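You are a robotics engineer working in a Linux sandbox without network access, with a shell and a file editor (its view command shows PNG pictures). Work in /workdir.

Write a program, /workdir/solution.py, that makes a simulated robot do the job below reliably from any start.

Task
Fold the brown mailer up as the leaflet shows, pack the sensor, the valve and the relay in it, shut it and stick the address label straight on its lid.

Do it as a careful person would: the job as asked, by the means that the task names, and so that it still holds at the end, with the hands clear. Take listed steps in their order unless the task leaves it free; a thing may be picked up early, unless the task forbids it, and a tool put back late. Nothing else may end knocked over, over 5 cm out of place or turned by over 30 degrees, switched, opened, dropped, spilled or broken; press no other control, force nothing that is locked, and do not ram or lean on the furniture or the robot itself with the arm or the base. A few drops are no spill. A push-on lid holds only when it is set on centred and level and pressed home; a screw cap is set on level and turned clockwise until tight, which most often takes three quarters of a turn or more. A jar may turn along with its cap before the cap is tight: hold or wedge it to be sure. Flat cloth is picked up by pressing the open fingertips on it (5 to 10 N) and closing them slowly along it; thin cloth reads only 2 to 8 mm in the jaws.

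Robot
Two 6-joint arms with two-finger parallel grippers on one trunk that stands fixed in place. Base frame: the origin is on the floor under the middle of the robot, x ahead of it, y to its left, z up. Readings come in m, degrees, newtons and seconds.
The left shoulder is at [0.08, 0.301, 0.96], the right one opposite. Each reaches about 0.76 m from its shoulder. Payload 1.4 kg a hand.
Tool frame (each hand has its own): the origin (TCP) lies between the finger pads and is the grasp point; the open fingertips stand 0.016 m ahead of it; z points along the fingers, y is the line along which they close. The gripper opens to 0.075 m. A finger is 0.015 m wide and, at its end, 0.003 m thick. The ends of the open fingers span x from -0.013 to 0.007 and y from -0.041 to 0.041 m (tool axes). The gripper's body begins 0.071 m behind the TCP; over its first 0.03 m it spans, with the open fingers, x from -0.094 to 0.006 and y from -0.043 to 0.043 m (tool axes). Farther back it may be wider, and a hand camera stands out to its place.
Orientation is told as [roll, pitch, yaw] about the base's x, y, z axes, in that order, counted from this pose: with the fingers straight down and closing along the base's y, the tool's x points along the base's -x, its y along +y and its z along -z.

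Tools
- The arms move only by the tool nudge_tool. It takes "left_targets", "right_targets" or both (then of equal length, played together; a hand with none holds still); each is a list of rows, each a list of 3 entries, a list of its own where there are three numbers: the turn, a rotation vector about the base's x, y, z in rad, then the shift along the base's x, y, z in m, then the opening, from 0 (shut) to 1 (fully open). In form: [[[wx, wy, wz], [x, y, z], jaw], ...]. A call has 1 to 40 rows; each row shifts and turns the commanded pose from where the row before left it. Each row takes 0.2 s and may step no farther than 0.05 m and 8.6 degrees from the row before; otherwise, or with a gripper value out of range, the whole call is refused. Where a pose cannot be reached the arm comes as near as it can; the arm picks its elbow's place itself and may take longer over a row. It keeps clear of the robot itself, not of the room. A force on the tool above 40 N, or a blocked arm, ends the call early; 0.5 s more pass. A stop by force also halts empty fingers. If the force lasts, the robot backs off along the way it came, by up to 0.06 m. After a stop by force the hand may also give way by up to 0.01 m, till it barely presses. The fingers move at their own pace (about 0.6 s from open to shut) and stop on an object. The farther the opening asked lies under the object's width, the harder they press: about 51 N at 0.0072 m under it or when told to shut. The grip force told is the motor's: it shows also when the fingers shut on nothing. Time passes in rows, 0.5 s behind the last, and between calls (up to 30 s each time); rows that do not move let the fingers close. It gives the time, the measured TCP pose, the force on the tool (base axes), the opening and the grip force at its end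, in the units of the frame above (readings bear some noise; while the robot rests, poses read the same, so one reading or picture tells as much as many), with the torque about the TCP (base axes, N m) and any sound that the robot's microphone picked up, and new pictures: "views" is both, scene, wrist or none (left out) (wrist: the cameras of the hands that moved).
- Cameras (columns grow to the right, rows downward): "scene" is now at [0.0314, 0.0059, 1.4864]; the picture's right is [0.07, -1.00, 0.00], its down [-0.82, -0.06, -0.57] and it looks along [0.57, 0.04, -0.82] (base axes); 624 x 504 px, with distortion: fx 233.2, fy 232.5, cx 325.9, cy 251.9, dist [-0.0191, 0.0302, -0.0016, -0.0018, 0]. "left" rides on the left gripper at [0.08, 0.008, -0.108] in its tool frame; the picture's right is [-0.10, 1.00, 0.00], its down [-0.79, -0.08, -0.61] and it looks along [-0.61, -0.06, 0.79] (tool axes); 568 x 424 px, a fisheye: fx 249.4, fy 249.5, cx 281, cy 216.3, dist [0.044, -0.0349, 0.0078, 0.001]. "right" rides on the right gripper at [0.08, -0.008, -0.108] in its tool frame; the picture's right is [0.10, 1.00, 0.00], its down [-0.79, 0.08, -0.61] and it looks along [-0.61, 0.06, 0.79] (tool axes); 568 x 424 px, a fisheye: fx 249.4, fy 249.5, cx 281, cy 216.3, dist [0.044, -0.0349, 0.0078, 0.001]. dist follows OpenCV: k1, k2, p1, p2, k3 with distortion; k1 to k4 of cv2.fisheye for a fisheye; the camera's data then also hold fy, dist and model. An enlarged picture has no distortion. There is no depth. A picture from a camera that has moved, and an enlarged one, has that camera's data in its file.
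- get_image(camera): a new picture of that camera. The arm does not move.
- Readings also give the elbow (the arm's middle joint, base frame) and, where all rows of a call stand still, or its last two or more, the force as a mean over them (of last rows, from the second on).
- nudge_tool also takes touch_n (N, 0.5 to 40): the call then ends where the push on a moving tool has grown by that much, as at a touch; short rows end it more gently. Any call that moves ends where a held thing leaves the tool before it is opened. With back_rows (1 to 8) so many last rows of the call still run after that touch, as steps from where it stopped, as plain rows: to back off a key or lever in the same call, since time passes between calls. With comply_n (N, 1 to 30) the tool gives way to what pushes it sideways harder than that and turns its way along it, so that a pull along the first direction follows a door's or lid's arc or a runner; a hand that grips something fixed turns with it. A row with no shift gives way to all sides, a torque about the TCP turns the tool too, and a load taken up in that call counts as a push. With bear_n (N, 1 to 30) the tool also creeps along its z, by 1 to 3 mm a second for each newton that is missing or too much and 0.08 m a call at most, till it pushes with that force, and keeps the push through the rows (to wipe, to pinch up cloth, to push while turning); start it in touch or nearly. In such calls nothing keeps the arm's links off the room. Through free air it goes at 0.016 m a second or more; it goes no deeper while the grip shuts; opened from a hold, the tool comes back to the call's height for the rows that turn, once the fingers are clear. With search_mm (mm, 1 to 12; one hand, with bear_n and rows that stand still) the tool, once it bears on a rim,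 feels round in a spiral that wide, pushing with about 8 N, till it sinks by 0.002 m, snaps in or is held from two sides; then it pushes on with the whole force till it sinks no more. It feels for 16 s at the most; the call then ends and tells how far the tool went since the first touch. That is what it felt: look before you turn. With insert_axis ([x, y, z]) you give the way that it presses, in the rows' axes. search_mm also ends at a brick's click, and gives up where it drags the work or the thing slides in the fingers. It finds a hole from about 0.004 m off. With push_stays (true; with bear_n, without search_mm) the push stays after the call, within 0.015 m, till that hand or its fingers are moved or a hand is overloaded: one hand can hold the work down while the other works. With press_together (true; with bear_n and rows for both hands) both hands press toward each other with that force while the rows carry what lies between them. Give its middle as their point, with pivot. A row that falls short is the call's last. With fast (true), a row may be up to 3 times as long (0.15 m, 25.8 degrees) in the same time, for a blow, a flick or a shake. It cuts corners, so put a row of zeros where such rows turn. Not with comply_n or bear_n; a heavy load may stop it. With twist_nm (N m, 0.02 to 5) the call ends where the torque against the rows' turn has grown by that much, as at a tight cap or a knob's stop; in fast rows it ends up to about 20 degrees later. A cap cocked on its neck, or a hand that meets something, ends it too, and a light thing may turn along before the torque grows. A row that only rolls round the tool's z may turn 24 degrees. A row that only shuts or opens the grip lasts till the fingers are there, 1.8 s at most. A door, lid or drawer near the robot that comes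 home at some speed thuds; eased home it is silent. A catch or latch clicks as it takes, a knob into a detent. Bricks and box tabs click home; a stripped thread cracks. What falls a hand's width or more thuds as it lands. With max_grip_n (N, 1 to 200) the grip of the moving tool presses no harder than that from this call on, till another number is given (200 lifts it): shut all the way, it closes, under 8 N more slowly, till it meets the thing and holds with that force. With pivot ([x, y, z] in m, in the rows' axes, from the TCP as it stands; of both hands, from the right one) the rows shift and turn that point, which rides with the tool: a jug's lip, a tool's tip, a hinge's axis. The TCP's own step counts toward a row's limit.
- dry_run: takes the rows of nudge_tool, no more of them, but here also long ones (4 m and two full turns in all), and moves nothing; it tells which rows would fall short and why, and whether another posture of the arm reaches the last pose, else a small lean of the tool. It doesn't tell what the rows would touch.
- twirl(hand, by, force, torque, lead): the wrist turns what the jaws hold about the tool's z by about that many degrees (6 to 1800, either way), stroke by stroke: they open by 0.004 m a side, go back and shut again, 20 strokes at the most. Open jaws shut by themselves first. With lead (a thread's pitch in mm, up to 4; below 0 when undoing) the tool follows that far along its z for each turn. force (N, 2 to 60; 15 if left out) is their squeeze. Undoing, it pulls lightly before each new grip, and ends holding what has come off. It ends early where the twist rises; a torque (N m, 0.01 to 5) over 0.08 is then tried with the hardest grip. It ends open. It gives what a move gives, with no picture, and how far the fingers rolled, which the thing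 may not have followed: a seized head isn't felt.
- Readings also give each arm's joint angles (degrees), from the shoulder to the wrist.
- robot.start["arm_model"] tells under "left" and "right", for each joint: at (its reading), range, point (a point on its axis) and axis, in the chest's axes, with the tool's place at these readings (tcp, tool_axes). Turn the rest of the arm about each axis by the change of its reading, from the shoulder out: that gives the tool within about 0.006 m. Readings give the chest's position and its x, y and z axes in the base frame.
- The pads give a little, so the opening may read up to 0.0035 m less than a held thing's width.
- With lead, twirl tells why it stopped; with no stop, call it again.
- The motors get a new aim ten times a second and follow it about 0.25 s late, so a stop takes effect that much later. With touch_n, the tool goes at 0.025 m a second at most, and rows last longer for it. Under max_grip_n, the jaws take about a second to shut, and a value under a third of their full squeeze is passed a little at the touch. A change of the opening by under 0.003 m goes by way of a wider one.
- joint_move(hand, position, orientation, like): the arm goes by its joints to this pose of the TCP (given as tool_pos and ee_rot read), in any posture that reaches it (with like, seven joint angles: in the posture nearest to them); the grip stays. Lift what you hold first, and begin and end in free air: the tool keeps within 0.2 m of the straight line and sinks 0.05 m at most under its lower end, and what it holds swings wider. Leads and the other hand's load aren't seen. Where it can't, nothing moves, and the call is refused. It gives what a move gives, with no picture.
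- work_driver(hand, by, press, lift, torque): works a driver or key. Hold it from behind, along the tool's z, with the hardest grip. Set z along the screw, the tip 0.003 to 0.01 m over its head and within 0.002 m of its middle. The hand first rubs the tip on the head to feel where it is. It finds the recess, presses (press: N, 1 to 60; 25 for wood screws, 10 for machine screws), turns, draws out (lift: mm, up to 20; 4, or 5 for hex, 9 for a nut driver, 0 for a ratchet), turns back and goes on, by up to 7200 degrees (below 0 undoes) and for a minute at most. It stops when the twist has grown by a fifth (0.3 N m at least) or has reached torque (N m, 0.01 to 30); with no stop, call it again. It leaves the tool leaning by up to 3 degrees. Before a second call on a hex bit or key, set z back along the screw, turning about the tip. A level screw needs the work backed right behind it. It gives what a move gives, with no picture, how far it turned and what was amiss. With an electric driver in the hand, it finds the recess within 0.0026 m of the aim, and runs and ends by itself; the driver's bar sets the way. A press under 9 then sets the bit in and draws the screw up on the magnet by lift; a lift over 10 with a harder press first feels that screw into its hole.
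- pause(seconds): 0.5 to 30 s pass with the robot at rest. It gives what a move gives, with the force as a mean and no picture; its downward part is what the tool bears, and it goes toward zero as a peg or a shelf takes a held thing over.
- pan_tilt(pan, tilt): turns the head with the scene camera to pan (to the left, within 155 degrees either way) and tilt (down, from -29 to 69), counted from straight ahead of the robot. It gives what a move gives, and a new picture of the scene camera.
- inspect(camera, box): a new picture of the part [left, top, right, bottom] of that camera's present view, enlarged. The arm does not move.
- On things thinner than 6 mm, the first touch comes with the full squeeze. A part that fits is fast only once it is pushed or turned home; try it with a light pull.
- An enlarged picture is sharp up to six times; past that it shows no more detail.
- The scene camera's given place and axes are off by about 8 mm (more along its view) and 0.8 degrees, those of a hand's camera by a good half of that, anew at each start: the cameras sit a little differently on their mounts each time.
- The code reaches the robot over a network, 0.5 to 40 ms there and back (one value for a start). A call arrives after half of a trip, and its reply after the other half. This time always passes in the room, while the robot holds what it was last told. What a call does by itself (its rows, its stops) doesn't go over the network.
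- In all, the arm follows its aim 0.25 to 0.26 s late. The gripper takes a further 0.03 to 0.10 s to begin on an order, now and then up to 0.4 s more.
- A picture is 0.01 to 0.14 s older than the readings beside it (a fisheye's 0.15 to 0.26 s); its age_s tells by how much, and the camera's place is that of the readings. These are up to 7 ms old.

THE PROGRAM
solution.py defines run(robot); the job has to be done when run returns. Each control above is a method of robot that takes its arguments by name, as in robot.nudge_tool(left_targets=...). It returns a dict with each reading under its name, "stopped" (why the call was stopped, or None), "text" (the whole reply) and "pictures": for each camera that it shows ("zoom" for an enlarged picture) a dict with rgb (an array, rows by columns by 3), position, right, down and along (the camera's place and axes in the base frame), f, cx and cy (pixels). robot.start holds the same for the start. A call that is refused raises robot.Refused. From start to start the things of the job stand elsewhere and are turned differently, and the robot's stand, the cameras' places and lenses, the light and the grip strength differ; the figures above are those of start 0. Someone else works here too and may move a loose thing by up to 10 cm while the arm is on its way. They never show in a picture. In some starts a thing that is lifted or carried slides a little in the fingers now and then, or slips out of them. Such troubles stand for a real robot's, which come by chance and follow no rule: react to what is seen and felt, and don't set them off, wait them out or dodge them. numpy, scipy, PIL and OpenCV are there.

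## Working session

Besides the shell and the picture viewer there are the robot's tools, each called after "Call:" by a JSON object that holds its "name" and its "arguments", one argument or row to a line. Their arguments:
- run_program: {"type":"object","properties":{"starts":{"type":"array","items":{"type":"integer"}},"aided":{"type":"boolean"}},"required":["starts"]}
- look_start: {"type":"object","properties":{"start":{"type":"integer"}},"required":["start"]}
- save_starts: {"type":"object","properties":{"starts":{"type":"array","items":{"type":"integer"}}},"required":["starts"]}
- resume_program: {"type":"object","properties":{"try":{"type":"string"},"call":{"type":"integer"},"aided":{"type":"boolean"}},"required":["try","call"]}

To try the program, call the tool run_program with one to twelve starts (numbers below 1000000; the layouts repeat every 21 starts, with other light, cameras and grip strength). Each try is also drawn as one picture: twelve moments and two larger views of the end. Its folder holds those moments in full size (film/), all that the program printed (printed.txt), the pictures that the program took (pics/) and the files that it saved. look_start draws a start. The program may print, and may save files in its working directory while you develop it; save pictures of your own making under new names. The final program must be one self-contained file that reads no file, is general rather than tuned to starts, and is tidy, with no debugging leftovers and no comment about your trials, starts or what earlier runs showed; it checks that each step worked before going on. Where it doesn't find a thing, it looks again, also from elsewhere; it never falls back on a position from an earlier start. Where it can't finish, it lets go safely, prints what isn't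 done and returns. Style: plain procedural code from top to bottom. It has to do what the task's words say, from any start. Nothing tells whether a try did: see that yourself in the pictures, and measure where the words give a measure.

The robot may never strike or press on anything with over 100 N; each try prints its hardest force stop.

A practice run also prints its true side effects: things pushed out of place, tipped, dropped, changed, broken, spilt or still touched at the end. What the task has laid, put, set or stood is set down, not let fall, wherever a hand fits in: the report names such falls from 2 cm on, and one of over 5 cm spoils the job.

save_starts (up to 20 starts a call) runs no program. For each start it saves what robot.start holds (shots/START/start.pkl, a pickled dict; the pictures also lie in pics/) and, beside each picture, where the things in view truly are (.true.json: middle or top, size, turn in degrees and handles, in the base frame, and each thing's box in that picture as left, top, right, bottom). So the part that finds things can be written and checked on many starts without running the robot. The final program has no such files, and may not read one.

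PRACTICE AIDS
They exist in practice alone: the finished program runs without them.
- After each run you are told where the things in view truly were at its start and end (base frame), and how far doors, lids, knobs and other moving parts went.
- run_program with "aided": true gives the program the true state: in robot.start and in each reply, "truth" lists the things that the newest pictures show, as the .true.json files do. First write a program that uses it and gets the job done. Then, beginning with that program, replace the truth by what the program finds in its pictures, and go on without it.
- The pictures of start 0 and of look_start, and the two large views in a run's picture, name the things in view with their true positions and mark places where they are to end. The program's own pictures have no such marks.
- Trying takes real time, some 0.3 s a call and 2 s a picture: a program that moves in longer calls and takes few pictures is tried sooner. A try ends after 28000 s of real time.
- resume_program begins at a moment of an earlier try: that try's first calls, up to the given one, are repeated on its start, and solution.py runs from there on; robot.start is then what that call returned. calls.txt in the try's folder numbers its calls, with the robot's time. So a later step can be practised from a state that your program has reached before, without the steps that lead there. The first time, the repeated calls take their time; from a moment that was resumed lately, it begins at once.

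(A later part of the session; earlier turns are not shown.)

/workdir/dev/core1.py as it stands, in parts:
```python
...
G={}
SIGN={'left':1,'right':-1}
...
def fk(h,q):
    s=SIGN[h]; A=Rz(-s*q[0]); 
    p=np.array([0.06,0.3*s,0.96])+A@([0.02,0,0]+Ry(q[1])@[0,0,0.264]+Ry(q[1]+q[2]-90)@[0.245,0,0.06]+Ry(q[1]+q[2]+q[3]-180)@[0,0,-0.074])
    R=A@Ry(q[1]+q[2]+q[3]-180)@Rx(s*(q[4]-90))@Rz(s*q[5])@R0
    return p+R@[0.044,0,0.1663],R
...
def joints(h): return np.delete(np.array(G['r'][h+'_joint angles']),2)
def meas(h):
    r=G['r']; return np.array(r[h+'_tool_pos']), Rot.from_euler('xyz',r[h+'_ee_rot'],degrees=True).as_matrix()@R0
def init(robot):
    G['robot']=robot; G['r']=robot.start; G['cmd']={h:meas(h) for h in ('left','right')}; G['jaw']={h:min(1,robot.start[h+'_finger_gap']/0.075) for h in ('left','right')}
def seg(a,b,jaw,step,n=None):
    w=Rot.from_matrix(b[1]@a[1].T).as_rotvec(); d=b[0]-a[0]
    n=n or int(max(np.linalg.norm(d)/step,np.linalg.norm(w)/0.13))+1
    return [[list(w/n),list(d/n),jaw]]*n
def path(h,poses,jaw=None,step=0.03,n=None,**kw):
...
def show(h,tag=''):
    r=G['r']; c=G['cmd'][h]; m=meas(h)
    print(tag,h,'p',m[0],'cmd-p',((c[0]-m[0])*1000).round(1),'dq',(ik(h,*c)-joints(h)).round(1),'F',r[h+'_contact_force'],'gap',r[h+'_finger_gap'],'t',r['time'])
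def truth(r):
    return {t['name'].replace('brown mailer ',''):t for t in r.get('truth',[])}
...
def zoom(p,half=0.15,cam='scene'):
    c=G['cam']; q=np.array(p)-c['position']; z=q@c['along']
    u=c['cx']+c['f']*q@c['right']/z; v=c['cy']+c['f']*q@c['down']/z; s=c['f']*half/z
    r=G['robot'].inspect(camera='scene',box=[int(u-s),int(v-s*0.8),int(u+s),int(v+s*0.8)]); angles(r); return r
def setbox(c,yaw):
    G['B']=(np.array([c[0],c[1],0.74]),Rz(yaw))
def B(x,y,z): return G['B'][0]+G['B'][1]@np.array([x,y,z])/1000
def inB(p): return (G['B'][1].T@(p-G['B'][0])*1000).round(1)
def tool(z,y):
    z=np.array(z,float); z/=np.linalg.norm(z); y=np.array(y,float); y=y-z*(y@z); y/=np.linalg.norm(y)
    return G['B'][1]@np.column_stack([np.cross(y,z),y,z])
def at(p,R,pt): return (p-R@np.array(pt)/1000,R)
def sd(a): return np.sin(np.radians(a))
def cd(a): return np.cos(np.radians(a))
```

Call:
{"name": "run_program", "arguments": {
  "starts": [1],
  "aided": true
}}

```text
start 1: the program ran to its end; ended at 13 s after 12 calls; force stops 0; side effects: parcel lid is still touched; picture: runs/009_start1/film.png
truly, at the start (base frame, m): brown mailer middle [0.411, 0.009, 0.741], turned -79.0 degrees; sensor middle [0.532, 0.277, 0.748], turned 169.0 degrees; brown mailer inside top [0.415, 0.01, 0.743], turned -79.0 degrees; valve middle [0.412, 0.402, 0.749], turned -170.0 degrees; relay middle [0.496, 0.401, 0.75], turned -95.0 degrees; address label middle [0.513, -0.358, 0.815], turned -112.0 degrees; brown mailer left inner wall middle [0.375, 0.203, 0.741], turned to 0.0 degrees (shut 90.0, open 0.0); brown mailer left wall top middle [0.381, 0.168, 0.741], turned to 0.0 degrees (shut 90.0, open 0.0); brown mailer left outer wall middle [0.388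, 0.133, 0.741], turned to -0.0 degrees (shut 90.0, open 0.0); brown mailer left front ear middle [0.301, 0.107, 0.741], turned to -0.0 degrees (shut 90.0, open 0.0); brown mailer left back ear middle [0.478, 0.14, 0.741], turned to 0.0 degrees (shut 90.0, open 0.0); label feeder middle [0.548, -0.372, 0.777], turned -112.0 degrees; brown mailer left lid wing middle [0.57, 0.147, 0.741], turned to 0.0 degrees (shut 90.0, open 0.0); brown mailer front wall middle [0.321, -0.008, 0.741], turned to 0.0 degrees (shut 90.0, open 0.0); brown mailer right inner wall middle [0.447, -0.185, 0.741], turned to 0.0 degrees (shut 90.0, open 0.0); brown mailer back wall middle [0.501, 0.026, 0.741], turned to -0.0 degrees (shut 90.0, open 0.0)
truly, at the end (base frame, m): brown mailer middle [0.418, 0.012, 0.742], turned -79.0 degrees; sensor middle [0.532, 0.277, 0.748], turned 169.0 degrees; brown mailer inside top [0.422, 0.013, 0.743], turned -79.0 degrees; valve middle [0.412, 0.402, 0.749], turned -170.0 degrees; relay middle [0.496, 0.401, 0.75], turned -95.0 degrees; address label middle [0.513, -0.358, 0.815], turned -112.0 degrees; brown mailer lid middle [0.596, 0.046, 0.741], turned to 0.0 degrees (shut 90.0, open 0.0); brown mailer back wall middle [0.508, 0.029, 0.741], turned to -0.0 degrees (shut 90.0, open 0.0); brown mailer right lid wing middle [0.616, -0.058, 0.742], turned to 0.1 degrees (shut 90.0, open 0.0); brown mailer tuck flap middle [0.681, 0.062, 0.742], turned to 0.0 degrees (shut 90.0, open 0.0); brown mailer right back ear middle [0.528, -0.085, 0.742], turned to 0.0 degrees (shut 90.0, open 0.0); brown mailer left lid wing middle [0.577, 0.15, 0.742], turned to 0.1 degrees (shut 90.0, open 0.0); brown mailer left front ear middle [0.308, 0.11, 0.742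], turned to 0.0 degrees (shut 90.0, open 0.0); brown mailer front wall middle [0.328, -0.005, 0.742], turned to -0.0 degrees (shut 90.0, open 0.0); brown mailer left back ear middle [0.485, 0.143, 0.742], turned to 0.0 degrees (shut 90.0, open 0.0); brown mailer left outer wall middle [0.394, 0.136, 0.742], turned to 0.0 degrees (shut 90.0, open 0.0)
truly, parts that move: brown mailer left inner wall turns from 90 (shut) to 0 (open) degrees: 0 at the start, 0 to 0 on the way, 0 at the end; brown mailer left wall top turns from 90 (shut) to 0 (open) degrees: 0 at the start, 0 to 0 on the way, 0 at the end; brown mailer left outer wall turns from 90 (shut) to 0 (open) degrees: -0 at the start, -0 to -0 on the way, 0 at the end; brown mailer left front ear turns from 90 (shut) to 0 (open) degrees: -0 at the start, -0 to -0 on the way, 0 at the end; brown mailer left back ear turns from 90 (shut) to 0 (open) degrees: 0 at the start, 0 to 0 on the way, 0 at the end; brown mailer left lid wing turns from 90 (shut) to 0 (open) degrees: 0 at the start, 0 to 0.1 on the way, 0.1 at the end; brown mailer front wall turns from 90 (shut) to 0 (open) degrees: 0 at the start, 0 to 0 on the way, -0 at the end; brown mailer right inner wall turns from 90 (shut) to 0 (open) degrees: 0 at the start, 0 to 0 on the way, 0 at the end
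[32.8969 65.2895 60.5926 19.374  94.5199  6.4823]
 right p [0.5748 0.0226 0.7566] cmd-p [-11.2  -6.6 -33.5] dq [ 0.1  3.   0.6 -0.6  0.  -0.1] F [-5.0, -2.7, 9.8] gap 0.0748 t 6.9
  ! None ['left hand out of reach, approached as far as the arm can: row 9 (row 9: the arm would meet the other arm; short by 0.013 m and 4.0 degrees)']
  ! None ['left hand out of reach, approached as far as the arm can: row 1 (row 1: the arm would meet the other arm; short by 0.01 m and 1.0 degrees)']
down [ -72.1 -119.2  108.3] [-2.1, 2.4, -1.0] [-0.  -0.   0.1 -0.1  0.1  0. ]
  ! None ['left hand out of reach, approached as far as the arm can: row 1 (row 1: the arm would meet the other arm; short by 0.004 m and 1.0 degrees)']
in [ -72.  -119.   108.5] [-2.1, 2.7, -0.1] [-0. -0. -0. -0. -0.  0.]
  ! None ['left hand out of reach, approached as far as the arm can: row 2 (row 2: the arm would meet the other arm; short by 0.003 m and 1.0 degrees)']
up [ -71.8 -118.9  108.5] [-0.8, 2.2, 0.1] [-0.   0.  -0.1 -0.  -0.   0. ]
    {} [([0.418, 0.012, 0.742], -79.0, 0)]
  ! None ['left hand out of reach, approached as far as the arm can: row 1 (row 1: the arm would meet the other arm; short by 0.004 m and 1.0 degrees)']
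60 [ -71.7 -118.8  108.5] [-1.3, 2.3, 0.4] [-0.  0. -0. -0. -0.  0.]
    {} [([0.418, 0.012, 0.742], -79.0, 0)]
  ! None ['left hand out of reach, approached as far as the arm can: row 1 (row 1: the arm would meet the other arm; short by 0.01 m and 2.0 degrees)']
free [ -71.7 -118.8  108.5] [-2.4, 1.9, 0.2] [-0.  0. -0. -0. -0.  0.]
    {} [([0.418, 0.012, 0.742], -79.0, 0)]
    {} [([0.418, 0.012, 0.742], -79.0, 0)]
```

```bash
cd /workdir && cat > dev/e5.py <<'EOF'
def run(robot):
    init(robot); G['cam']=robot.start['pictures']['scene']
    setbox([0.411,0.009],-79)
    R=tool([-sd(30),0,-cd(30)],[0,-1,0]); tip=[-3,0,16]
    path('right',[at(B(110,-88,120),R,tip),at(B(110,-88,30),R,tip)],jaw=0)
    path('right',[at(B(110,-88,-20),R,tip)],step=0.01); show('right')
    lean=8; Y=-88
    R=tool([sd(lean),0,-cd(lean)],[-1,0,0]); tip=[0,37.5,16]
    def rep(tag):
        print(tag,inB(meas('left')[0]+meas('left')[1]@tip/1000),G['r']['left_contact_force'],G['r']['time'],end='')
    def z(): return zoom(B(-90,-80,0),0.13)
    path('left',[at(B(-157,Y,80),R,tip),at(B(-157,Y,30),R,tip)],jaw=1)
    path('left',[at(B(-157,Y,-8),R,tip)],step=0.01); rep('down')
    path('left',[at(B(-124,Y,-6),R,tip)],step=0.004); rep('in')
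    path('left',[at(B(-124,Y,24),R,tip)],step=0.003); rep('up'); r=z()
    if truth(r)['left front ear']['now']<3: return
    def arc(a,r=42): return at(B(-90-r*cd(a),Y,2+r*sd(a)),R,tip)
    path('left',[arc(a) for a in range(40,61,5)],step=0.004); rep(60); z()
    path('left',[at(B(-150,Y,15),R,tip)],step=0.01); rep('free'); z()
    for top in (90,120,150,190):
        path('left',[arc(a) for a in range(20,top+1,5)],step=0.005); rep(top); z()
        path('left',[arc(a) for a in range(top,19,-10)],step=0.01); rep('free'); z()
    robot.pause(seconds=20); z()
    robot.pause(seconds=30); z()
EOF
cat dev/core1.py dev/e5.py > solution.py
```

```text
(no output)
```

Call:
{"name": "run_program", "arguments": {
  "starts": [1],
  "aided": true
}}

```text
start 1: the program ran to its end; ended at 15 s after 7 calls; force stops 0; side effects: parcel right front ear is still touched; picture: runs/010_start1/film.png
truly, at the start (base frame, m): brown mailer middle [0.411, 0.009, 0.741], turned -79.0 degrees; sensor middle [0.532, 0.277, 0.748], turned 169.0 degrees; brown mailer inside top [0.415, 0.01, 0.743], turned -79.0 degrees; valve middle [0.412, 0.402, 0.749], turned -170.0 degrees; relay middle [0.496, 0.401, 0.75], turned -95.0 degrees; address label middle [0.513, -0.358, 0.815], turned -112.0 degrees; brown mailer left inner wall middle [0.375, 0.203, 0.741], turned to 0.0 degrees (shut 90.0, open 0.0); brown mailer left wall top middle [0.381, 0.168, 0.741], turned to 0.0 degrees (shut 90.0, open 0.0); brown mailer left outer wall middle [0.388, 0.133, 0.741], turned to -0.0 degrees (shut 90.0, open 0.0); brown mailer left front ear middle [0.301, 0.107, 0.741], turned to -0.0 degrees (shut 90.0, open 0.0); brown mailer left back ear middle [0.478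, 0.14, 0.741], turned to 0.0 degrees (shut 90.0, open 0.0); label feeder middle [0.548, -0.372, 0.777], turned -112.0 degrees; brown mailer left lid wing middle [0.57, 0.147, 0.741], turned to 0.0 degrees (shut 90.0, open 0.0); brown mailer front wall middle [0.321, -0.008, 0.741], turned to 0.0 degrees (shut 90.0, open 0.0); brown mailer right inner wall middle [0.447, -0.185, 0.741], turned to 0.0 degrees (shut 90.0, open 0.0); brown mailer back wall middle [0.501, 0.026, 0.741], turned to -0.0 degrees (shut 90.0, open 0.0)
truly, at the end (base frame, m): brown mailer middle [0.411, 0.009, 0.742], turned -79.0 degrees; sensor middle [0.532, 0.277, 0.748], turned 169.0 degrees; brown mailer inside top [0.415, 0.01, 0.743], turned -79.0 degrees; valve middle [0.412, 0.402, 0.749], turned -170.0 degrees; relay middle [0.496, 0.401, 0.75], turned -95.0 degrees; address label middle [0.513, -0.358, 0.815], turned -112.0 degrees; brown mailer right front ear middle [0.344, -0.122, 0.741], turned to -0.1 degrees (shut 90.0, open 0.0); brown mailer left front ear middle [0.301, 0.107, 0.742], turned to 0.1 degrees (shut 90.0, open 0.0); brown mailer right outer wall middle [0.434, -0.114, 0.742], turned to 0.4 degrees (shut 90.0, open 0.0); brown mailer right wall top middle [0.441, -0.15, 0.742], turned to -0.0 degrees (shut 90.0, open 0.0); brown mailer left outer wall middle [0.387, 0.133, 0.742], turned to -0.0 degrees (shut 90.0, open 0.0); brown mailer front wall middle [0.321, -0.007, 0.741], turned to 0.0 degrees (shut 90.0, open 0.0); brown mailer right inner wall middle [0.447, -0.184, 0.742], turned to -0.0 degrees (shut 90.0, open 0.0); brown mailer left wall top middle [0.381, 0.168, 0.742], turned to -0.0 degrees (shut 90.0, open 0.0); brown mailer left inner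 wall middle [0.374, 0.203, 0.742], turned to -0.0 degrees (shut 90.0, open 0.0); brown mailer right back ear middle [0.521, -0.088, 0.742], turned to 0.3 degrees (shut 90.0, open 0.0)
truly, parts that move: brown mailer left inner wall turns from 90 (shut) to 0 (open) degrees: 0 at the start, 0 to 0 on the way, -0 at the end; brown mailer left wall top turns from 90 (shut) to 0 (open) degrees: 0 at the start, 0 to 0 on the way, -0 at the end; brown mailer left outer wall turns from 90 (shut) to 0 (open) degrees: -0 at the start, -0 to -0 on the way, -0 at the end; brown mailer left front ear turns from 90 (shut) to 0 (open) degrees: -0 at the start, -0 to 0.1 on the way, 0.1 at the end; brown mailer left back ear turns from 90 (shut) to 0 (open) degrees: 0 at the start, 0 to 0 on the way, 0 at the end; brown mailer left lid wing turns from 90 (shut) to 0 (open) degrees: 0 at the start, 0 to 0 on the way, 0 at the end; brown mailer front wall turns from 90 (shut) to 0 (open) degrees: 0 at the start, 0 to 0 on the way, 0 at the end; brown mailer right inner wall turns from 90 (shut) to 0 (open) degrees: 0 at the start, 0 to 0 on the way, -0 at the end
 right p [ 0.3504 -0.1272  0.7578] cmd-p [ -2.8   1.  -25.4] dq [ 0.3  4.4  1.  -5.2 -0.  -1.1] F [-3.2, -4.5, 20.9] gap 0.0001 t 5.9
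down [-158.1  -84.1    0.1] [1.4, 1.2, 7.0] 9.5in [-150.3  -87.1    0.3] [-1.2, 6.4, 6.2] 11.8up [-139.5  -92.2   13.6] [0.5, -0.1, -1.1] 14.6    {} [([0.411, 0.009, 0.742], -79.0, 0)]
```

```bash
cd /workdir && cat > dev/e6.py <<'EOF'
def run(robot):
    init(robot); rng=np.random.default_rng(0); log=[]
    setbox([0.411,0.009],-79)
    def both(qs,n=None):
        rows={}
        tg={h:fk(h,qs[h]) for h in qs}
        N=n or max(len(seg(G['cmd'][h],tg[h],1,0.03)) for h in qs)
        for h in qs: rows[h+'_targets']=seg(G['cmd'][h],tg[h],1,0.03,N)+[[[0,0,0],[0,0,0],1]]*2; G['cmd'][h]=tg[h]
        G['r']=r=robot.nudge_tool(**rows)
        if r['stopped'] or 'out of reach' in r['text']: print('bad',r['text']); raise SystemExit
        for h in qs: log.append((h,np.array(qs[h]),joints(h),meas(h),np.array(r[h+'_contact_force']),np.array(r[h+'_mean force']),np.array(r[h+'_wrist_torque'])))
    try:
      for base in ([5,35,95,40,90,0],[0,55,60,30,70,40],[10,25,125,30,110,-50],[-5,45,85,0,80,90]):
        base=np.array(base,float)
        both({h:base for h in SIGN})
        for k in range(9):
            both({h:base+rng.choice([-1,1],6)*[2,2,2,3,3,3]*(1+0.7*rng.random(6)) for h in SIGN},n=4)
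    finally:
        pickle.dump(log,open('log.pkl','wb'))
EOF
cat dev/core1.py dev/e6.py > solution.py; python3 -c "
exec(open('dev/core1.py').read())
for b in ([5,35,95,40,90,0],[0,55,60,30,70,40],[10,25,125,30,110,-50],[-5,45,85,0,80,90]): print(fk('left',b)[0])"
```

```text
[0.4546 0.2655 0.8204]
[0.6426 0.2165 0.8622]
[0.3489 0.339  0.7983]
[0.6732 0.2812 0.8872]
```

```bash
cd /workdir && sed -i 's/(\[5,35,95,40,90,0\],\[0,55,60,30,70,40\],\[10,25,125,30,110,-50\],\[-5,45,85,0,80,90\])/([5,20,92,55,90,0],[0,40,62,45,75,40],[0,2,122,45,100,-50],[-5,25,95,15,80,90])/' dev/e6.py; cat dev/core1.py dev/e6.py > solution.py; python3 -c "
exec(open('dev/core1.py').read())
for b in ([5,20,92,55,90,0],[0,40,62,45,75,40],[0,2,122,45,100,-50],[-5,25,95,15,80,90]): print(fk('left',b)[0])"
```

```text
[0.4297 0.2677 0.9279]
[0.5974 0.2296 0.961 ]
[0.3424 0.3621 0.9035]
[0.6007 0.2748 0.966 ]
```

Call:
{"name": "run_program", "arguments": {
  "starts": [1,0]
}}

```text
start 1: the program ran to its end; ended at 75 s after 40 calls; force stops 0; side effects: none; picture: runs/011_start1/film.png
truly, at the start (base frame, m): brown mailer middle [0.411, 0.009, 0.741], turned -79.0 degrees; sensor middle [0.532, 0.277, 0.748], turned 169.0 degrees; brown mailer inside top [0.415, 0.01, 0.743], turned -79.0 degrees; valve middle [0.412, 0.402, 0.749], turned -170.0 degrees; relay middle [0.496, 0.401, 0.75], turned -95.0 degrees; address label middle [0.513, -0.358, 0.815], turned -112.0 degrees; brown mailer left inner wall middle [0.375, 0.203, 0.741], turned to 0.0 degrees (shut 90.0, open 0.0); brown mailer left wall top middle [0.381, 0.168, 0.741], turned to 0.0 degrees (shut 90.0, open 0.0); brown mailer left outer wall middle [0.388, 0.133, 0.741], turned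 to -0.0 degrees (shut 90.0, open 0.0); brown mailer left front ear middle [0.301, 0.107, 0.741], turned to -0.0 degrees (shut 90.0, open 0.0); brown mailer left back ear middle [0.478, 0.14, 0.741], turned to 0.0 degrees (shut 90.0, open 0.0); label feeder middle [0.548, -0.372, 0.777], turned -112.0 degrees; brown mailer left lid wing middle [0.57, 0.147, 0.741], turned to 0.0 degrees (shut 90.0, open 0.0); brown mailer front wall middle [0.321, -0.008, 0.741], turned to 0.0 degrees (shut 90.0, open 0.0); brown mailer right inner wall middle [0.447, -0.185, 0.741], turned to 0.0 degrees (shut 90.0, open 0.0); brown mailer back wall middle [0.501, 0.026, 0.741], turned to -0.0 degrees (shut 90.0, open 0.0)
truly, at the end (base frame, m): brown mailer middle [0.411, 0.009, 0.741], turned -79.0 degrees; sensor middle [0.532, 0.277, 0.748], turned 169.0 degrees; brown mailer inside top [0.415, 0.01, 0.743], turned -79.0 degrees; valve middle [0.412, 0.402, 0.749], turned -170.0 degrees; relay middle [0.496, 0.401, 0.75], turned -95.0 degrees; address label middle [0.513, -0.358, 0.815], turned -112.0 degrees; label feeder middle [0.548, -0.372, 0.777], turned -112.0 degrees; brown mailer left lid wing middle [0.57, 0.147, 0.741], turned to 0.0 degrees (shut 90.0, open 0.0); brown mailer right inner wall middle [0.447, -0.185, 0.741], turned to 0.0 degrees (shut 90.0, open 0.0); brown mailer left back ear middle [0.478, 0.14, 0.741], turned to 0.0 degrees (shut 90.0, open 0.0); brown mailer right wall top middle [0.44, -0.15, 0.741], turned to 0.0 degrees (shut 90.0, open 0.0); brown mailer right back ear middle [0.521, -0.089, 0.741], turned to 0.0 degrees (shut 90.0, open 0.0); brown mailer left inner wall middle [0.375, 0.203, 0.741], turned to 0.0 degrees (shut 90.0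, open 0.0); brown mailer left wall top middle [0.381, 0.168, 0.741], turned to 0.0 degrees (shut 90.0, open 0.0); brown mailer right lid wing middle [0.609, -0.062, 0.741], turned to 0.0 degrees (shut 90.0, open 0.0); brown mailer right outer wall middle [0.434, -0.115, 0.741], turned to -0.0 degrees (shut 90.0, open 0.0)
truly, parts that move: brown mailer left inner wall turns from 90 (shut) to 0 (open) degrees: 0 at the start, 0 to 0 on the way, 0 at the end; brown mailer left wall top turns from 90 (shut) to 0 (open) degrees: 0 at the start, 0 to 0 on the way, 0 at the end; brown mailer left outer wall turns from 90 (shut) to 0 (open) degrees: -0 at the start, -0 to -0 on the way, -0 at the end; brown mailer left front ear turns from 90 (shut) to 0 (open) degrees: -0 at the start, -0 to -0 on the way, -0 at the end; brown mailer left back ear turns from 90 (shut) to 0 (open) degrees: 0 at the start, 0 to 0 on the way, 0 at the end; brown mailer left lid wing turns from 90 (shut) to 0 (open) degrees: 0 at the start, 0 to 0 on the way, 0 at the end; brown mailer front wall turns from 90 (shut) to 0 (open) degrees: 0 at the start, 0 to 0 on the way, 0 at the end; brown mailer right inner wall turns from 90 (shut) to 0 (open) degrees: 0 at the start, 0 to 0 on the way, 0 at the end

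start 0: the program ran to its end; ended at 75 s after 40 calls; force stops 0; side effects: none; picture: runs/011_start0/film.png
truly, at the start (base frame, m): brown mailer middle [0.409, 0.076, 0.741], turned -54.0 degrees; sensor middle [0.376, 0.499, 0.748], turned 24.0 degrees; brown mailer inside top [0.413, 0.078, 0.743], turned -54.0 degrees; valve middle [0.571, 0.357, 0.749], turned 37.0 degrees; relay middle [0.295, 0.419, 0.75], turned 100.0 degrees; address label middle [0.511, -0.193, 0.815], turned -111.0 degrees; brown mailer left inner wall middle [0.293, 0.235, 0.741], turned to 0.0 degrees (shut 90.0, open 0.0); brown mailer left wall top middle [0.314, 0.207, 0.741], turned to 0.0 degrees (shut 90.0, open 0.0); brown mailer left back ear middle [0.413, 0.223, 0.741], turned to 0.0 degrees (shut 90.0, open 0.0); brown mailer left outer wall middle [0.335, 0.178, 0.741], turned to -0.0 degrees (shut 90.0, open 0.0); brown mailer left lid wing middle [0.493, 0.269, 0.741], turned to 0.0 degrees (shut 90.0, open 0.0); brown mailer left front ear middle [0.268, 0.116, 0.741], turned to -0.0 degrees (shut 90.0, open 0.0); label feeder middle [0.546, -0.206, 0.777], turned -111.0 degrees; brown mailer back wall middle [0.483, 0.13, 0.741], turned to -0.0 degrees (shut 90.0, open 0.0); brown mailer lid middle [0.556, 0.183, 0.741], turned to -0.0 degrees (shut 90.0, open 0.0); brown mailer front wall middle [0.336, 0.022, 0.741], turned to 0.0 degrees (shut 90.0, open 0.0)
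truly, at the end (base frame, m): brown mailer middle [0.409, 0.076, 0.741], turned -54.0 degrees; sensor middle [0.376, 0.499, 0.748], turned 24.0 degrees; brown mailer inside top [0.413, 0.078, 0.743], turned -54.0 degrees; valve middle [0.571, 0.357, 0.749], turned 37.0 degrees; relay middle [0.295, 0.419, 0.75], turned 100.0 degrees; address label middle [0.511, -0.193, 0.815], turned -111.0 degrees; label feeder middle [0.546, -0.206, 0.777], turned -111.0 degrees; brown mailer tuck flap middle [0.625, 0.234, 0.741], turned to -0.0 degrees (shut 90.0, open 0.0); brown mailer left lid wing middle [0.493, 0.269, 0.741], turned to 0.0 degrees (shut 90.0, open 0.0); brown mailer lid middle [0.556, 0.183, 0.741], turned to -0.0 degrees (shut 90.0, open 0.0); brown mailer back wall middle [0.483, 0.13, 0.741], turned to -0.0 degrees (shut 90.0, open 0.0); brown mailer left back ear middle [0.413, 0.223, 0.741], turned to 0.0 degrees (shut 90.0, open 0.0); brown mailer right lid wing middle [0.619, 0.098, 0.741], turned to 0.0 degrees (shut 90.0, open 0.0); brown mailer right inner wall middle [0.526, -0.083, 0.741], turned to 0.0 degrees (shut 90.0, open 0.0); brown mailer right back ear middle [0.551, 0.036, 0.741], turned to 0.0 degrees (shut 90.0, open 0.0); mailer leaflet middle [0.839, 0.09, 0.873], turned -87.0 degrees
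truly, parts that move: brown mailer left inner wall turns from 90 (shut) to 0 (open) degrees: 0 at the start, 0 to 0 on the way, 0 at the end; brown mailer left wall top turns from 90 (shut) to 0 (open) degrees: 0 at the start, 0 to 0 on the way, 0 at the end; brown mailer left back ear turns from 90 (shut) to 0 (open) degrees: 0 at the start, 0 to 0 on the way, 0 at the end; brown mailer left outer wall turns from 90 (shut) to 0 (open) degrees: -0 at the start, -0 to -0 on the way, -0 at the end; brown mailer left lid wing turns from 90 (shut) to 0 (open) degrees: 0 at the start, 0 to 0 on the way, 0 at the end; brown mailer left front ear turns from 90 (shut) to 0 (open) degrees: -0 at the start, -0 to -0 on the way, -0 at the end; brown mailer back wall turns from 90 (shut) to 0 (open) degrees: -0 at the start, -0 to -0 on the way, -0 at the end; brown mailer lid turns from 90 (shut) to 0 (open) degrees: -0 at the start, -0 to -0 on the way, -0 at the end
```

```bash
cd /workdir; ls -la --time-style=full-iso runs/01[12]*/ | grep -E "log|print|sol|:$"
```

```text
runs/011_start0/:
-rw-r--r--  1 agent agent   38773 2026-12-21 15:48:36.252899595 +0000 log.pkl
-rw-r--r--  1 agent agent       0 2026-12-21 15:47:19.152697890 +0000 printed.txt
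-rw-r--r--  1 agent agent    4849 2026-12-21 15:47:17.936772365 +0000 solution.py
runs/011_start1/:
-rw-r--r--  1 agent agent   38773 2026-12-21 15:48:37.564899640 +0000 log.pkl
-rw-r--r--  1 agent agent       0 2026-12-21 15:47:18.302997978 +0000 printed.txt
-rw-r--r--  1 agent agent    4849 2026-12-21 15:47:17.023184029 +0000 solution.py
```

```bash
cd /workdir && cat > dev/fit1.py <<'EOF'
exec(open('dev/core1.py').read())
def jac(h,q):
    p,R=fk(h,q); J=np.zeros((6,6))
    for j in range(6):
        d=np.zeros(6); d[j]=0.01; p2,R2=fk(h,q+d)
        J[:3,j]=(p2-p)/np.radians(0.01); J[3:,j]=Rot.from_matrix(R2@R.T).as_rotvec()/np.radians(0.01)
    return J
for run in ('011_start0','011_start1'):
  L=pickle.load(open(f'runs/{run}/log.pkl','rb'))
  for h in SIGN:
    D=[l for l in L if l[0]==h]
    qc=np.array([l[1] for l in D]); qm=np.array([l[2] for l in D]); dq=qc-qm
    tau=np.array([-jac(h,l[2]).T@np.r_[l[5],l[6]] for l in D])
    sg=np.sign(np.diff(qm,axis=0,prepend=qm[:1])); mv=np.abs(np.diff(qm,axis=0,prepend=qm[:1]))>0.8
    print(run,h,'fk err',np.abs([fk(h,l[2])[0]-l[3][0] for l in D]).max(0))
    for j in range(6):
        k=np.polyfit(np.radians(dq[:,j]),tau[:,j],1); res=np.std(tau[:,j]-np.polyval(k,np.radians(dq[:,j])))
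        s=''
        for b in range(4):
            i=np.arange(10*b+1,10*b+10); i=i[mv[i,j]]
            up=dq[i,j][sg[i,j]>0]; dn=dq[i,j][sg[i,j]<0]
            s+='  [%5.2f±%.2f %5.2f±%.2f]'%(up.mean(),up.std(),dn.mean(),dn.std())
        print('  j%d kp %.1f off %.2f res %.2f'%(j+1,k[0],k[1],res),s)
EOF
python3 dev/fit1.py 2>/dev/null
```

```text
011_start0 left fk err [0.0004 0.0006 0.0005]
  j1 kp 15.9 off -0.05 res 0.17   [ 0.42±0.02 -0.29±0.07]  [ 0.41±0.07 -0.12±0.06]  [ 0.53±0.07 -0.28±0.24]  [ 0.27±0.10 -0.36±0.08]
  j2 kp 7.6 off -0.14 res 0.39   [ 0.98±0.15 -1.21±0.23]  [ 0.91±0.09 -1.38±0.00]  [  nan±nan   nan±nan]  [ 1.39±0.02 -1.12±0.13]
  j3 kp 33.0 off 0.01 res 0.37   [ 0.79±0.17 -0.76±0.12]  [ 1.07±0.13 -1.55±0.09]  [ 0.66±0.19 -0.96±0.03]  [ 0.15±0.17 -1.73±0.19]
  j4 kp 6.1 off -0.15 res 0.42   [ 0.65±0.12 -1.07±0.09]  [ 0.86±0.33 -1.06±0.22]  [ 0.62±0.01 -0.69±0.20]  [ 1.53±0.07 -0.61±0.33]
  j5 kp -0.9 off 0.00 res 0.08   [ 0.64±0.06 -0.59±0.03]  [ 0.54±0.09 -0.52±0.00]  [ 0.72±0.11 -0.64±0.03]  [ 0.48±0.15 -0.73±0.14]
  j6 kp 3.1 off -0.00 res 0.05   [ 0.79±0.04 -0.66±0.16]  [ 0.79±0.09 -0.53±0.12]  [ 0.89±0.05 -0.42±0.17]  [ 0.83±0.11 -0.72±0.13]
011_start0 right fk err [0.0005 0.0005 0.0006]
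  j1 kp 13.4 off -0.01 res 0.13   [ 0.39±0.21 -0.20±0.08]  [ 0.21±0.03 -0.25±0.20]  [ 0.19±0.18 -0.57±0.06]  [ 0.05±0.05 -0.52±0.01]
  j2 kp 10.9 off -0.06 res 0.40   [ 0.89±0.24 -1.12±0.01]  [ 1.18±0.24 -1.84±0.17]  [ 0.61±0.08 -1.05±0.24]  [ 0.86±0.18 -1.50±0.17]
  j3 kp 34.1 off -0.17 res 0.35   [ 0.66±0.25 -1.21±0.01]  [ 0.64±0.00 -0.51±0.00]  [ 1.14±0.19 -1.10±0.12]  [ 1.21±0.17 -0.28±0.28]
  j4 kp -4.3 off -0.15 res 0.40   [ 0.83±0.17 -0.79±0.11]  [ 0.55±0.00 -0.91±0.00]  [ 0.84±0.16 -0.99±0.21]  [ 0.62±0.16 -1.40±0.12]
  j5 kp 1.1 off 0.02 res 0.08   [ 0.71±0.15 -0.44±0.00]  [ 0.58±0.03 -0.85±0.11]  [ 0.87±0.04 -0.55±0.06]  [ 0.27±0.12 -1.02±0.15]
  j6 kp 3.5 off 0.03 res 0.06   [ 0.50±0.11 -0.60±0.16]  [ 0.57±0.08 -0.70±0.10]  [ 0.24±0.06 -0.79±0.25]  [ 0.41±0.14 -0.62±0.02]
011_start1 left fk err [0.0005 0.0005 0.0009]
  j1 kp 18.3 off -0.04 res 0.19   [ 0.45±0.04 -0.32±0.11]  [ 0.34±0.11 -0.22±0.08]  [ 0.38±0.08 -0.43±0.09]  [ 0.20±0.11 -0.43±0.09]
  j2 kp 9.0 off -0.13 res 0.40   [ 1.04±0.07 -1.11±0.02]  [ 1.26±0.34 -1.18±0.00]  [ 0.42±0.00   nan±nan]  [ 1.29±0.02 -1.07±0.22]
  j3 kp 36.0 off 0.17 res 0.37   [ 0.62±0.13 -1.29±0.29]  [-0.23±0.23 -1.35±0.29]  [ 0.76±0.15 -1.20±0.18]  [ 0.22±0.21 -1.23±0.41]
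  j4 kp 5.3 off -0.16 res 0.42   [ 0.79±0.18 -0.67±0.02]  [ 1.16±0.31 -0.39±0.40]  [ 0.67±0.10 -0.54±0.05]  [ 1.83±0.07 -0.16±0.02]
  j5 kp -0.5 off 0.01 res 0.08   [ 0.78±0.14 -0.56±0.09]  [ 0.50±0.06 -0.82±0.00]  [ 0.77±0.11 -0.59±0.08]  [ 0.42±0.11 -0.78±0.13]
  j6 kp 3.7 off 0.01 res 0.06   [ 0.64±0.01 -0.43±0.07]  [ 0.59±0.12 -0.48±0.20]  [ 0.69±0.05 -0.38±0.15]  [ 0.57±0.03 -0.59±0.08]
011_start1 right fk err [0.0004 0.0005 0.0008]
  j1 kp 19.8 off -0.00 res 0.14   [ 0.44±0.06 -0.45±0.03]  [ 0.25±0.13 -0.30±0.15]  [ 0.14±0.20 -0.63±0.10]  [ 0.25±0.14 -0.49±0.17]
  j2 kp 11.2 off -0.10 res 0.35   [ 0.87±0.02 -1.22±0.01]  [ 0.98±0.12 -1.61±0.10]  [ 0.41±0.12 -1.02±0.10]  [ 0.56±0.23 -1.15±0.02]
  j3 kp 31.2 off -0.21 res 0.38   [ 0.46±0.15 -0.91±0.11]  [ 0.94±0.00 -0.61±0.00]  [ 1.01±0.22 -0.76±0.24]  [ 1.25±0.20 -0.83±0.07]
  j4 kp -0.4 off -0.12 res 0.38   [ 0.81±0.10 -0.89±0.08]  [ 1.05±0.00 -1.01±0.00]  [ 0.71±0.14 -0.96±0.05]  [ 0.79±0.26 -1.50±0.10]
  j5 kp 0.1 off 0.02 res 0.09   [ 0.58±0.07 -0.44±0.00]  [ 0.68±0.03 -0.72±0.12]  [ 0.80±0.07 -0.61±0.14]  [ 0.35±0.10 -0.90±0.30]
  j6 kp 3.2 off 0.02 res 0.06   [ 0.67±0.06 -0.80±0.16]  [ 0.57±0.18 -0.78±0.08]  [ 0.19±0.29 -1.00±0.10]  [ 0.58±0.12 -0.72±0.12]
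```

```bash
cd /workdir && cat > dev/core2.py <<'EOF'
import numpy as np, json, time, pickle
import cv2
from scipy.spatial.transform import Rotation as Rot
np.set_printoptions(precision=4,suppress=True,linewidth=200)
R0=np.diag([-1.,1,-1])
G={}
SIGN={'left':1,'right':-1}
KP=np.radians([80,80,80,10,10,10.])
BAND=np.array([0.35,1.15,0.9,0.85,0.65,0.62])
LO=np.array([-148,-88,15,-88,2,-118.]); HI=np.array([173,118,175,88,178,118.])
def rv(w): return Rot.from_rotvec(w).as_matrix()
def sd(a): return np.sin(np.radians(a))
def cd(a): return np.cos(np.radians(a))
def Rx(a): c,s=cd(a),sd(a); return np.array([[1,0,0],[0,c,-s],[0,s,c]])
def Ry(a): c,s=cd(a),sd(a); return np.array([[c,0,s],[0,1,0],[-s,0,c]])
def Rz(a): c,s=cd(a),sd(a); return np.array([[c,-s,0],[s,c,0],[0,0,1]])
def chain(h,q):
    s=SIGN[h]; A=Rz(-s*q[0]); p1=np.array([0.06,0.3*s,0.96]); p2=p1+A@[0.02,0,0]
    p3=p2+A@Ry(q[1])@[0,0,0.264]; p4=p3+A@Ry(q[1]+q[2]-90)@[0.245,0,0.06]
    C=A@Ry(q[1]+q[2]+q[3]-180); w=p4+C@[0,0,-0.074]
    R=C@Rx(s*(q[4]-90))@Rz(s*q[5])@R0
    return np.array([p1,p2,p3,p4,w,w]),np.array([[0,0,-s],A[:,1],A[:,1],A[:,1],s*C[:,0],-s*R[:,2]]),w+R@[0.044,0,0.1663],R
def fk(h,q): return chain(h,q)[2:]
def ik(h,p,R):
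    s=SIGN[h]; w=p-R@[0.044,0,0.1663]-[0.06,0.3*s,0.96]
    yaw=np.degrees(np.arctan2(w[1],w[0]))
    b,a,c=Rot.from_matrix(Rz(-yaw)@R@R0).as_euler('YXZ',degrees=True)
    v=Rz(-yaw)@w-[0.02,0,0]-Ry(b)@[0,0,-0.074]
    d=np.hypot(v[0],v[2]); L=np.hypot(0.245,0.06)
    e=np.degrees(np.arccos(np.clip((d*d-0.264**2-L*L)/(2*0.264*L),-1,1)))
    q2=np.degrees(np.arctan2(v[0],v[2])-np.arctan2(L*sd(e),0.264+L*cd(e)))
    q3=e+np.degrees(np.arctan2(0.06,0.245))
    return np.array([-s*yaw,q2,q3,b+180-q2-q3,s*a+90,s*c])
def meas(h):
    r=G['r']; return np.array(r[h+'_tool_pos']), Rot.from_euler('xyz',r[h+'_ee_rot'],degrees=True).as_matrix()@R0
def joints(h): return ik(h,*meas(h))
def init(robot):
    G['robot']=robot; G['r']=robot.start
    G['arm']={h:dict(cmd=meas(h),q=joints(h),lead=np.zeros(6),bias=np.zeros(6),jaw=min(1,robot.start[h+'_finger_gap']/0.075),way=W(*meas(h))) for h in SIGN}
def W(p,R,pt=(0,0,0),F=(0,0,0),jaw=None):
    "tool point pt (mm) at p, pushing with F"
    return dict(p=np.array(p,float),R=R,pt=np.array(pt)/1000,F=np.array(F,float),jaw=jaw)
def sample(h,ways,step,n=None):
    a=G['arm'][h]['way']; out=[]
    for b in ways:
        pa=a['p']+a['R']@(b['pt']-a['pt']); w=Rot.from_matrix(b['R']@a['R'].T).as_rotvec()
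        k=n or int(max(np.linalg.norm(b['p']-pa)/step,np.linalg.norm(w)/min(0.1,step*10),np.linalg.norm(b['F']-a['F'])/2.5))+1
        for t in np.arange(1,k+1)/k:
            out.append(dict(p=pa+(b['p']-pa)*t,R=rv(w*t)@a['R'],pt=b['pt'],F=a['F']+(b['F']-a['F'])*t,jaw=b['jaw']))
        a=b
    return out
def rows_for(h,ways):
    A=G['arm'][h]; rows=[]
    for w in ways:
        q=ik(h,w['p']-w['R']@w['pt'],w['R'])
        if (q<LO).any() or (q>HI).any(): print('  LIMIT',h,q.round(0))
        A['lead']=np.clip(A['lead']+8*(q-A['q']),-BAND,BAND); A['q']=q
        P,ax,_,_=chain(h,q); A['load']=np.cross(ax,w['p']-P)@w['F']/KP
        c=fk(h,q+A['lead']+A['bias']+A['load'])
        if w['jaw'] is not None: A['jaw']=w['jaw']
        d=c[0]-A['cmd'][0]; t=Rot.from_matrix(c[1]@A['cmd'][1].T).as_rotvec()
        k=int(max(np.linalg.norm(d)/0.049,np.linalg.norm(t)/0.149))+1
        rows+=[[list(t/k),list(d/k),A['jaw']]]*k; A['cmd']=c; A['way']=w
    return rows
def move(step=0.03,n=None,rest=0,free=False,kw={},**hands):
    S={h:sample(h,w,step,n) for h,w in hands.items()}
    rows={h:rows_for(h,S[h]) for h in S}; N=max(len(x) for x in rows.values())+rest
    for h in rows: rows[h]+=[[[0,0,0],[0,0,0],G['arm'][h]['jaw']]]*(N-len(rows[h]))
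    for i in range(0,N,40):
        G['r']=r=G['robot'].nudge_tool(**{h+'_targets':rows[h][i:i+40] for h in rows},**kw); G['calls']=G.get('calls',0)+1
        ex=[l for l in r['text'].split('\n') if not l.startswith(('left_','right_','time','chest','head','left joints','right joints'))]
        if ex or r['stopped']: print('  !',r['stopped'],ex)
        if r['stopped'] or 'out of reach' in r['text']: raise RuntimeError('stopped')
    if free:
        for h in rows:
            A=G['arm'][h]; A['bias']=np.clip(A['bias']+0.8*(A['q']-joints(h)),-0.8,0.8)
    return r
def err(h):
    w=G['arm'][h]['way']; p,R=meas(h); return p+R@w['pt']-w['p']
def rep(h,tag='',end='\n'):
    w=G['arm'][h]['way']; print(tag,h[0],'at',inB(w['p']+err(h)),'err',(G['B'][1].T@err(h)*1000).round(1),'F',(G['B'][1].T@G['r'][h+'_contact_force']).round(1),'t',G['r']['time'],end=end)
def truth(r):
    return {t['name'].replace('brown mailer ',''):t for t in r.get('truth',[])}
def angles(r):
    T=truth(r); print('   ',{k:v['now'] for k,v in T.items() if 'now' in v and abs(v['now'])>0.5},[(T[k]['centre'],T[k]['yaw'],T[k]['tilt']) for k in T if k=='brown mailer'])
def zoom(p,half=0.15,cam='scene'):
    c=G['cam']; q=np.array(p)-c['position']; z=q@c['along']
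    u=c['cx']+c['f']*q@c['right']/z; v=c['cy']+c['f']*q@c['down']/z; s=c['f']*half/z
    r=G['robot'].inspect(camera='scene',box=[int(u-s),int(v-s*0.8),int(u+s),int(v+s*0.8)]); angles(r); return r
def setbox(c,yaw):
    G['B']=(np.array([c[0],c[1],0.74]),Rz(yaw))
def B(x,y,z): return G['B'][0]+G['B'][1]@np.array([x,y,z])/1000
def V(x,y,z): return G['B'][1]@np.array([x,y,z])
def inB(p): return (G['B'][1].T@(p-G['B'][0])*1000).round(1)
def tool(z,y):
    z=np.array(z,float); z/=np.linalg.norm(z); y=np.array(y,float); y=y-z*(y@z); y/=np.linalg.norm(y)
    return G['B'][1]@np.column_stack([np.cross(y,z),y,z])
EOF
cat > dev/e5.py <<'EOF'
def run(robot):
    init(robot); G['cam']=robot.start['pictures']['scene']
    setbox([0.411,0.009],-79)
    Rr=tool([-sd(30),0,-cd(30)],[0,-1,0]); tr=[3,0,16]
    lean=8; Y=-88
    R=tool([sd(lean),0,-cd(lean)],[-1,0,0]); tip=[3,37.5,16]
    def z(): return zoom(B(-90,-80,0),0.13)
    move(right=[W(B(110,Y,120),Rr,tr,jaw=0),W(B(110,Y,30),Rr,tr)],left=[W(B(-155,Y,80),R,tip,jaw=1),W(B(-155,Y,30),R,tip)],rest=1)
    move(right=[W(B(110,Y,15),Rr,tr)],left=[W(B(-155,Y,15),R,tip)],step=0.005,free=True); rep('right'); rep('left')
    move(right=[W(B(110,Y,3),Rr,tr),W(B(110,Y,3),Rr,tr,V(0,0,-10))],left=[W(B(-155,Y,0),R,tip),W(B(-155,Y,-1),R,tip,V(0,0,-2))],step=0.005); rep('right'); rep('left')
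    z0=inB(G['arm']['left']['way']['p']+err('left'))[2]
    move(left=[W(B(-155,Y,z0),R,tip,V(2,0,-2)),W(B(-142,Y,z0),R,tip,V(3,0,-2)),W(B(-142,Y,z0),R,tip,V(5,0,-2))],step=0.003); rep('left','in')
    x0=inB(G['arm']['left']['way']['p']+err('left'))[0]
    move(left=[W(B(x0,Y,z0),R,tip,V(3,0,0)),W(B(x0,Y,z0+3),R,tip,V(3,0,0.5)),W(B(x0+3,Y,z0+18),R,tip,V(2,0,1))],step=0.003); rep('left','up'); r=z()
    if truth(r)['left front ear']['now']<3: return
    def arc(a,r=42): return W(B(-90-r*cd(a),Y,2+r*sd(a)),R,tip)
    move(left=[arc(a) for a in range(40,61,5)],step=0.005); rep('left',60,''); z()
    move(left=[W(B(-150,Y,15),R,tip)],step=0.01); rep('left','free',''); z()
    for top in (90,120,150,190):
        move(left=[arc(a) for a in range(20,top+1,10)],step=0.008); rep('left',top,''); z()
        move(left=[arc(a) for a in range(top,19,-10)],step=0.01); rep('left','free',''); z()
    robot.pause(seconds=20); z()
    robot.pause(seconds=30); z()
EOF
cat dev/core2.py dev/e5.py > solution.py
```

```text
(no output)
```

Call:
{"name": "run_program", "arguments": {
  "starts": [1],
  "aided": true
}}

```text
start 1: the program ran to its end; ended at 13 s after 6 calls; force stops 0; side effects: parcel right front ear is still touched; picture: runs/012_start1/film.png
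truly, at the start (base frame, m): brown mailer middle [0.411, 0.009, 0.741], turned -79.0 degrees; sensor middle [0.532, 0.277, 0.748], turned 169.0 degrees; brown mailer inside top [0.415, 0.01, 0.743], turned -79.0 degrees; valve middle [0.412, 0.402, 0.749], turned -170.0 degrees; relay middle [0.496, 0.401, 0.75], turned -95.0 degrees; address label middle [0.513, -0.358, 0.815], turned -112.0 degrees; brown mailer left inner wall middle [0.375, 0.203, 0.741], turned to 0.0 degrees (shut 90.0, open 0.0); brown mailer left wall top middle [0.381, 0.168, 0.741], turned to 0.0 degrees (shut 90.0, open 0.0); brown mailer left outer wall middle [0.388, 0.133, 0.741], turned to -0.0 degrees (shut 90.0, open 0.0); brown mailer left front ear middle [0.301, 0.107, 0.741], turned to -0.0 degrees (shut 90.0, open 0.0); brown mailer left back ear middle [0.478, 0.14, 0.741], turned to 0.0 degrees (shut 90.0, open 0.0); label feeder middle [0.548, -0.372, 0.777], turned -112.0 degrees; brown mailer left lid wing middle [0.57, 0.147, 0.741], turned to 0.0 degrees (shut 90.0, open 0.0); brown mailer front wall middle [0.321, -0.008, 0.741], turned to 0.0 degrees (shut 90.0, open 0.0); brown mailer right inner wall middle [0.447, -0.185, 0.741], turned to 0.0 degrees (shut 90.0, open 0.0); brown mailer back wall middle [0.501, 0.026, 0.741], turned to -0.0 degrees (shut 90.0, open 0.0)
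truly, at the end (base frame, m): brown mailer middle [0.411, 0.009, 0.742], turned -79.0 degrees; sensor middle [0.532, 0.277, 0.748], turned 169.0 degrees; brown mailer inside top [0.415, 0.01, 0.743], turned -79.0 degrees; valve middle [0.412, 0.402, 0.749], turned -170.0 degrees; relay middle [0.496, 0.401, 0.75], turned -95.0 degrees; address label middle [0.513, -0.358, 0.815], turned -112.0 degrees; brown mailer right front ear middle [0.343, -0.122, 0.741], turned to -0.0 degrees (shut 90.0, open 0.0); brown mailer left front ear middle [0.301, 0.107, 0.742], turned to -0.3 degrees (shut 90.0, open 0.0); brown mailer right outer wall middle [0.434, -0.115, 0.742], turned to 0.7 degrees (shut 90.0, open 0.0); brown mailer left outer wall middle [0.388, 0.133, 0.742], turned to -0.1 degrees (shut 90.0, open 0.0); brown mailer right wall top middle [0.44, -0.15, 0.742], turned to -0.0 degrees (shut 90.0, open 0.0); brown mailer left wall top middle [0.381, 0.168, 0.742], turned to -0.0 degrees (shut 90.0, open 0.0); brown mailer front wall middle [0.321, -0.008, 0.742], turned to 0.0 degrees (shut 90.0, open 0.0); brown mailer right inner wall middle [0.447, -0.185, 0.743], turned to -0.0 degrees (shut 90.0, open 0.0); brown mailer left inner wall middle [0.375, 0.203, 0.742], turned to -0.0 degrees (shut 90.0, open 0.0); brown mailer left back ear middle [0.478, 0.14, 0.742], turned to -0.0 degrees (shut 90.0, open 0.0)
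truly, parts that move: brown mailer left inner wall turns from 90 (shut) to 0 (open) degrees: 0 at the start, 0 to 0 on the way, -0 at the end; brown mailer left wall top turns from 90 (shut) to 0 (open) degrees: 0 at the start, 0 to 0 on the way, -0 at the end; brown mailer left outer wall turns from 90 (shut) to 0 (open) degrees: -0 at the start, -0.1 to -0 on the way, -0.1 at the end; brown mailer left front ear turns from 90 (shut) to 0 (open) degrees: -0 at the start, -0.3 to -0 on the way, -0.3 at the end; brown mailer left back ear turns from 90 (shut) to 0 (open) degrees: 0 at the start, 0 to 0 on the way, -0 at the end; brown mailer left lid wing turns from 90 (shut) to 0 (open) degrees: 0 at the start, 0 to 0 on the way, 0 at the end; brown mailer front wall turns from 90 (shut) to 0 (open) degrees: 0 at the start, 0 to 0 on the way, 0 at the end; brown mailer right inner wall turns from 90 (shut) to 0 (open) degrees: 0 at the start, 0 to 0 on the way, -0 at the end
 r at [110.6 -92.3  13.2] err [ 0.6 -4.3 -1.8] F [-0.   0.5  1. ] t 6.5
 l at [-155.4  -91.1   14.4] err [-0.4 -3.1 -0.6] F [-0.1  0.5  2. ] t 6.5
 r at [110.8 -89.    2.6] err [ 0.8 -1.  -0.4] F [ 1.6 -0.7 12.8] t 8.7
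 l at [-155.2  -89.6    0.2] err [-0.2 -1.6  1.2] F [0.1 1.3 8. ] t 8.7
in l at [-145.3  -87.1    0.4] err [-3.3  0.9  0.2] F [-6.7 -0.7  2.8] t 10.6
up l at [-140.1  -84.5   20.2] err [2.2 3.5 2. ] F [-1.1  0.7 -1.3] t 13.1
    {'right outer wall': 0.7} [([0.411, 0.009, 0.742], -79.0, 0)]
```

```bash
cd /workdir && cat > dev/e5.py <<'EOF'
def run(robot):
    init(robot); G['cam']=robot.start['pictures']['scene']
    setbox([0.411,0.009],-79)
    Rr=tool([-sd(30),0,-cd(30)],[0,-1,0]); tr=[3,0,16]
    lean=8; Y=-88
    R=tool([sd(lean),0,-cd(lean)],[-1,0,0]); tip=[3,37.5,16]
    def z(): angles(robot.inspect(camera='left',box=[290,140,390,220]))
    move(right=[W(B(60,Y,120),Rr,tr,jaw=0),W(B(60,Y,30),Rr,tr)],left=[W(B(-155,Y,80),R,tip,jaw=1),W(B(-155,Y,30),R,tip)],rest=1)
    move(right=[W(B(60,Y,15),Rr,tr)],left=[W(B(-155,Y,15),R,tip)],step=0.005,free=True); rep('right'); rep('left')
    move(right=[W(B(60,Y,3),Rr,tr),W(B(60,Y,3),Rr,tr,V(0,0,-8))],left=[W(B(-155,Y,0),R,tip),W(B(-155,Y,0),R,tip,V(0,0,-1))],step=0.005); rep('right'); rep('left'); z()
    z0=inB(G['arm']['left']['way']['p']+err('left'))[2]
    move(left=[W(B(-155,Y,z0),R,tip,V(2,0,-2)),W(B(-142,Y,z0),R,tip,V(3,0,-2)),W(B(-142,Y,z0),R,tip,V(4,0,-2))],step=0.003); rep('left','in'); z()
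    x0=inB(G['arm']['left']['way']['p']+err('left'))[0]
    for dz,f in ((0,-1),(0,0),(0.5,0),(1,0),(2,0),(4,0),(8,0)):
        move(left=[W(B(x0,Y,z0+dz),R,tip,V(4,0,f))],step=0.003); rep('left',dz,''); z()
EOF
cat dev/core2.py dev/e5.py > solution.py
```

```text
(no output)
```

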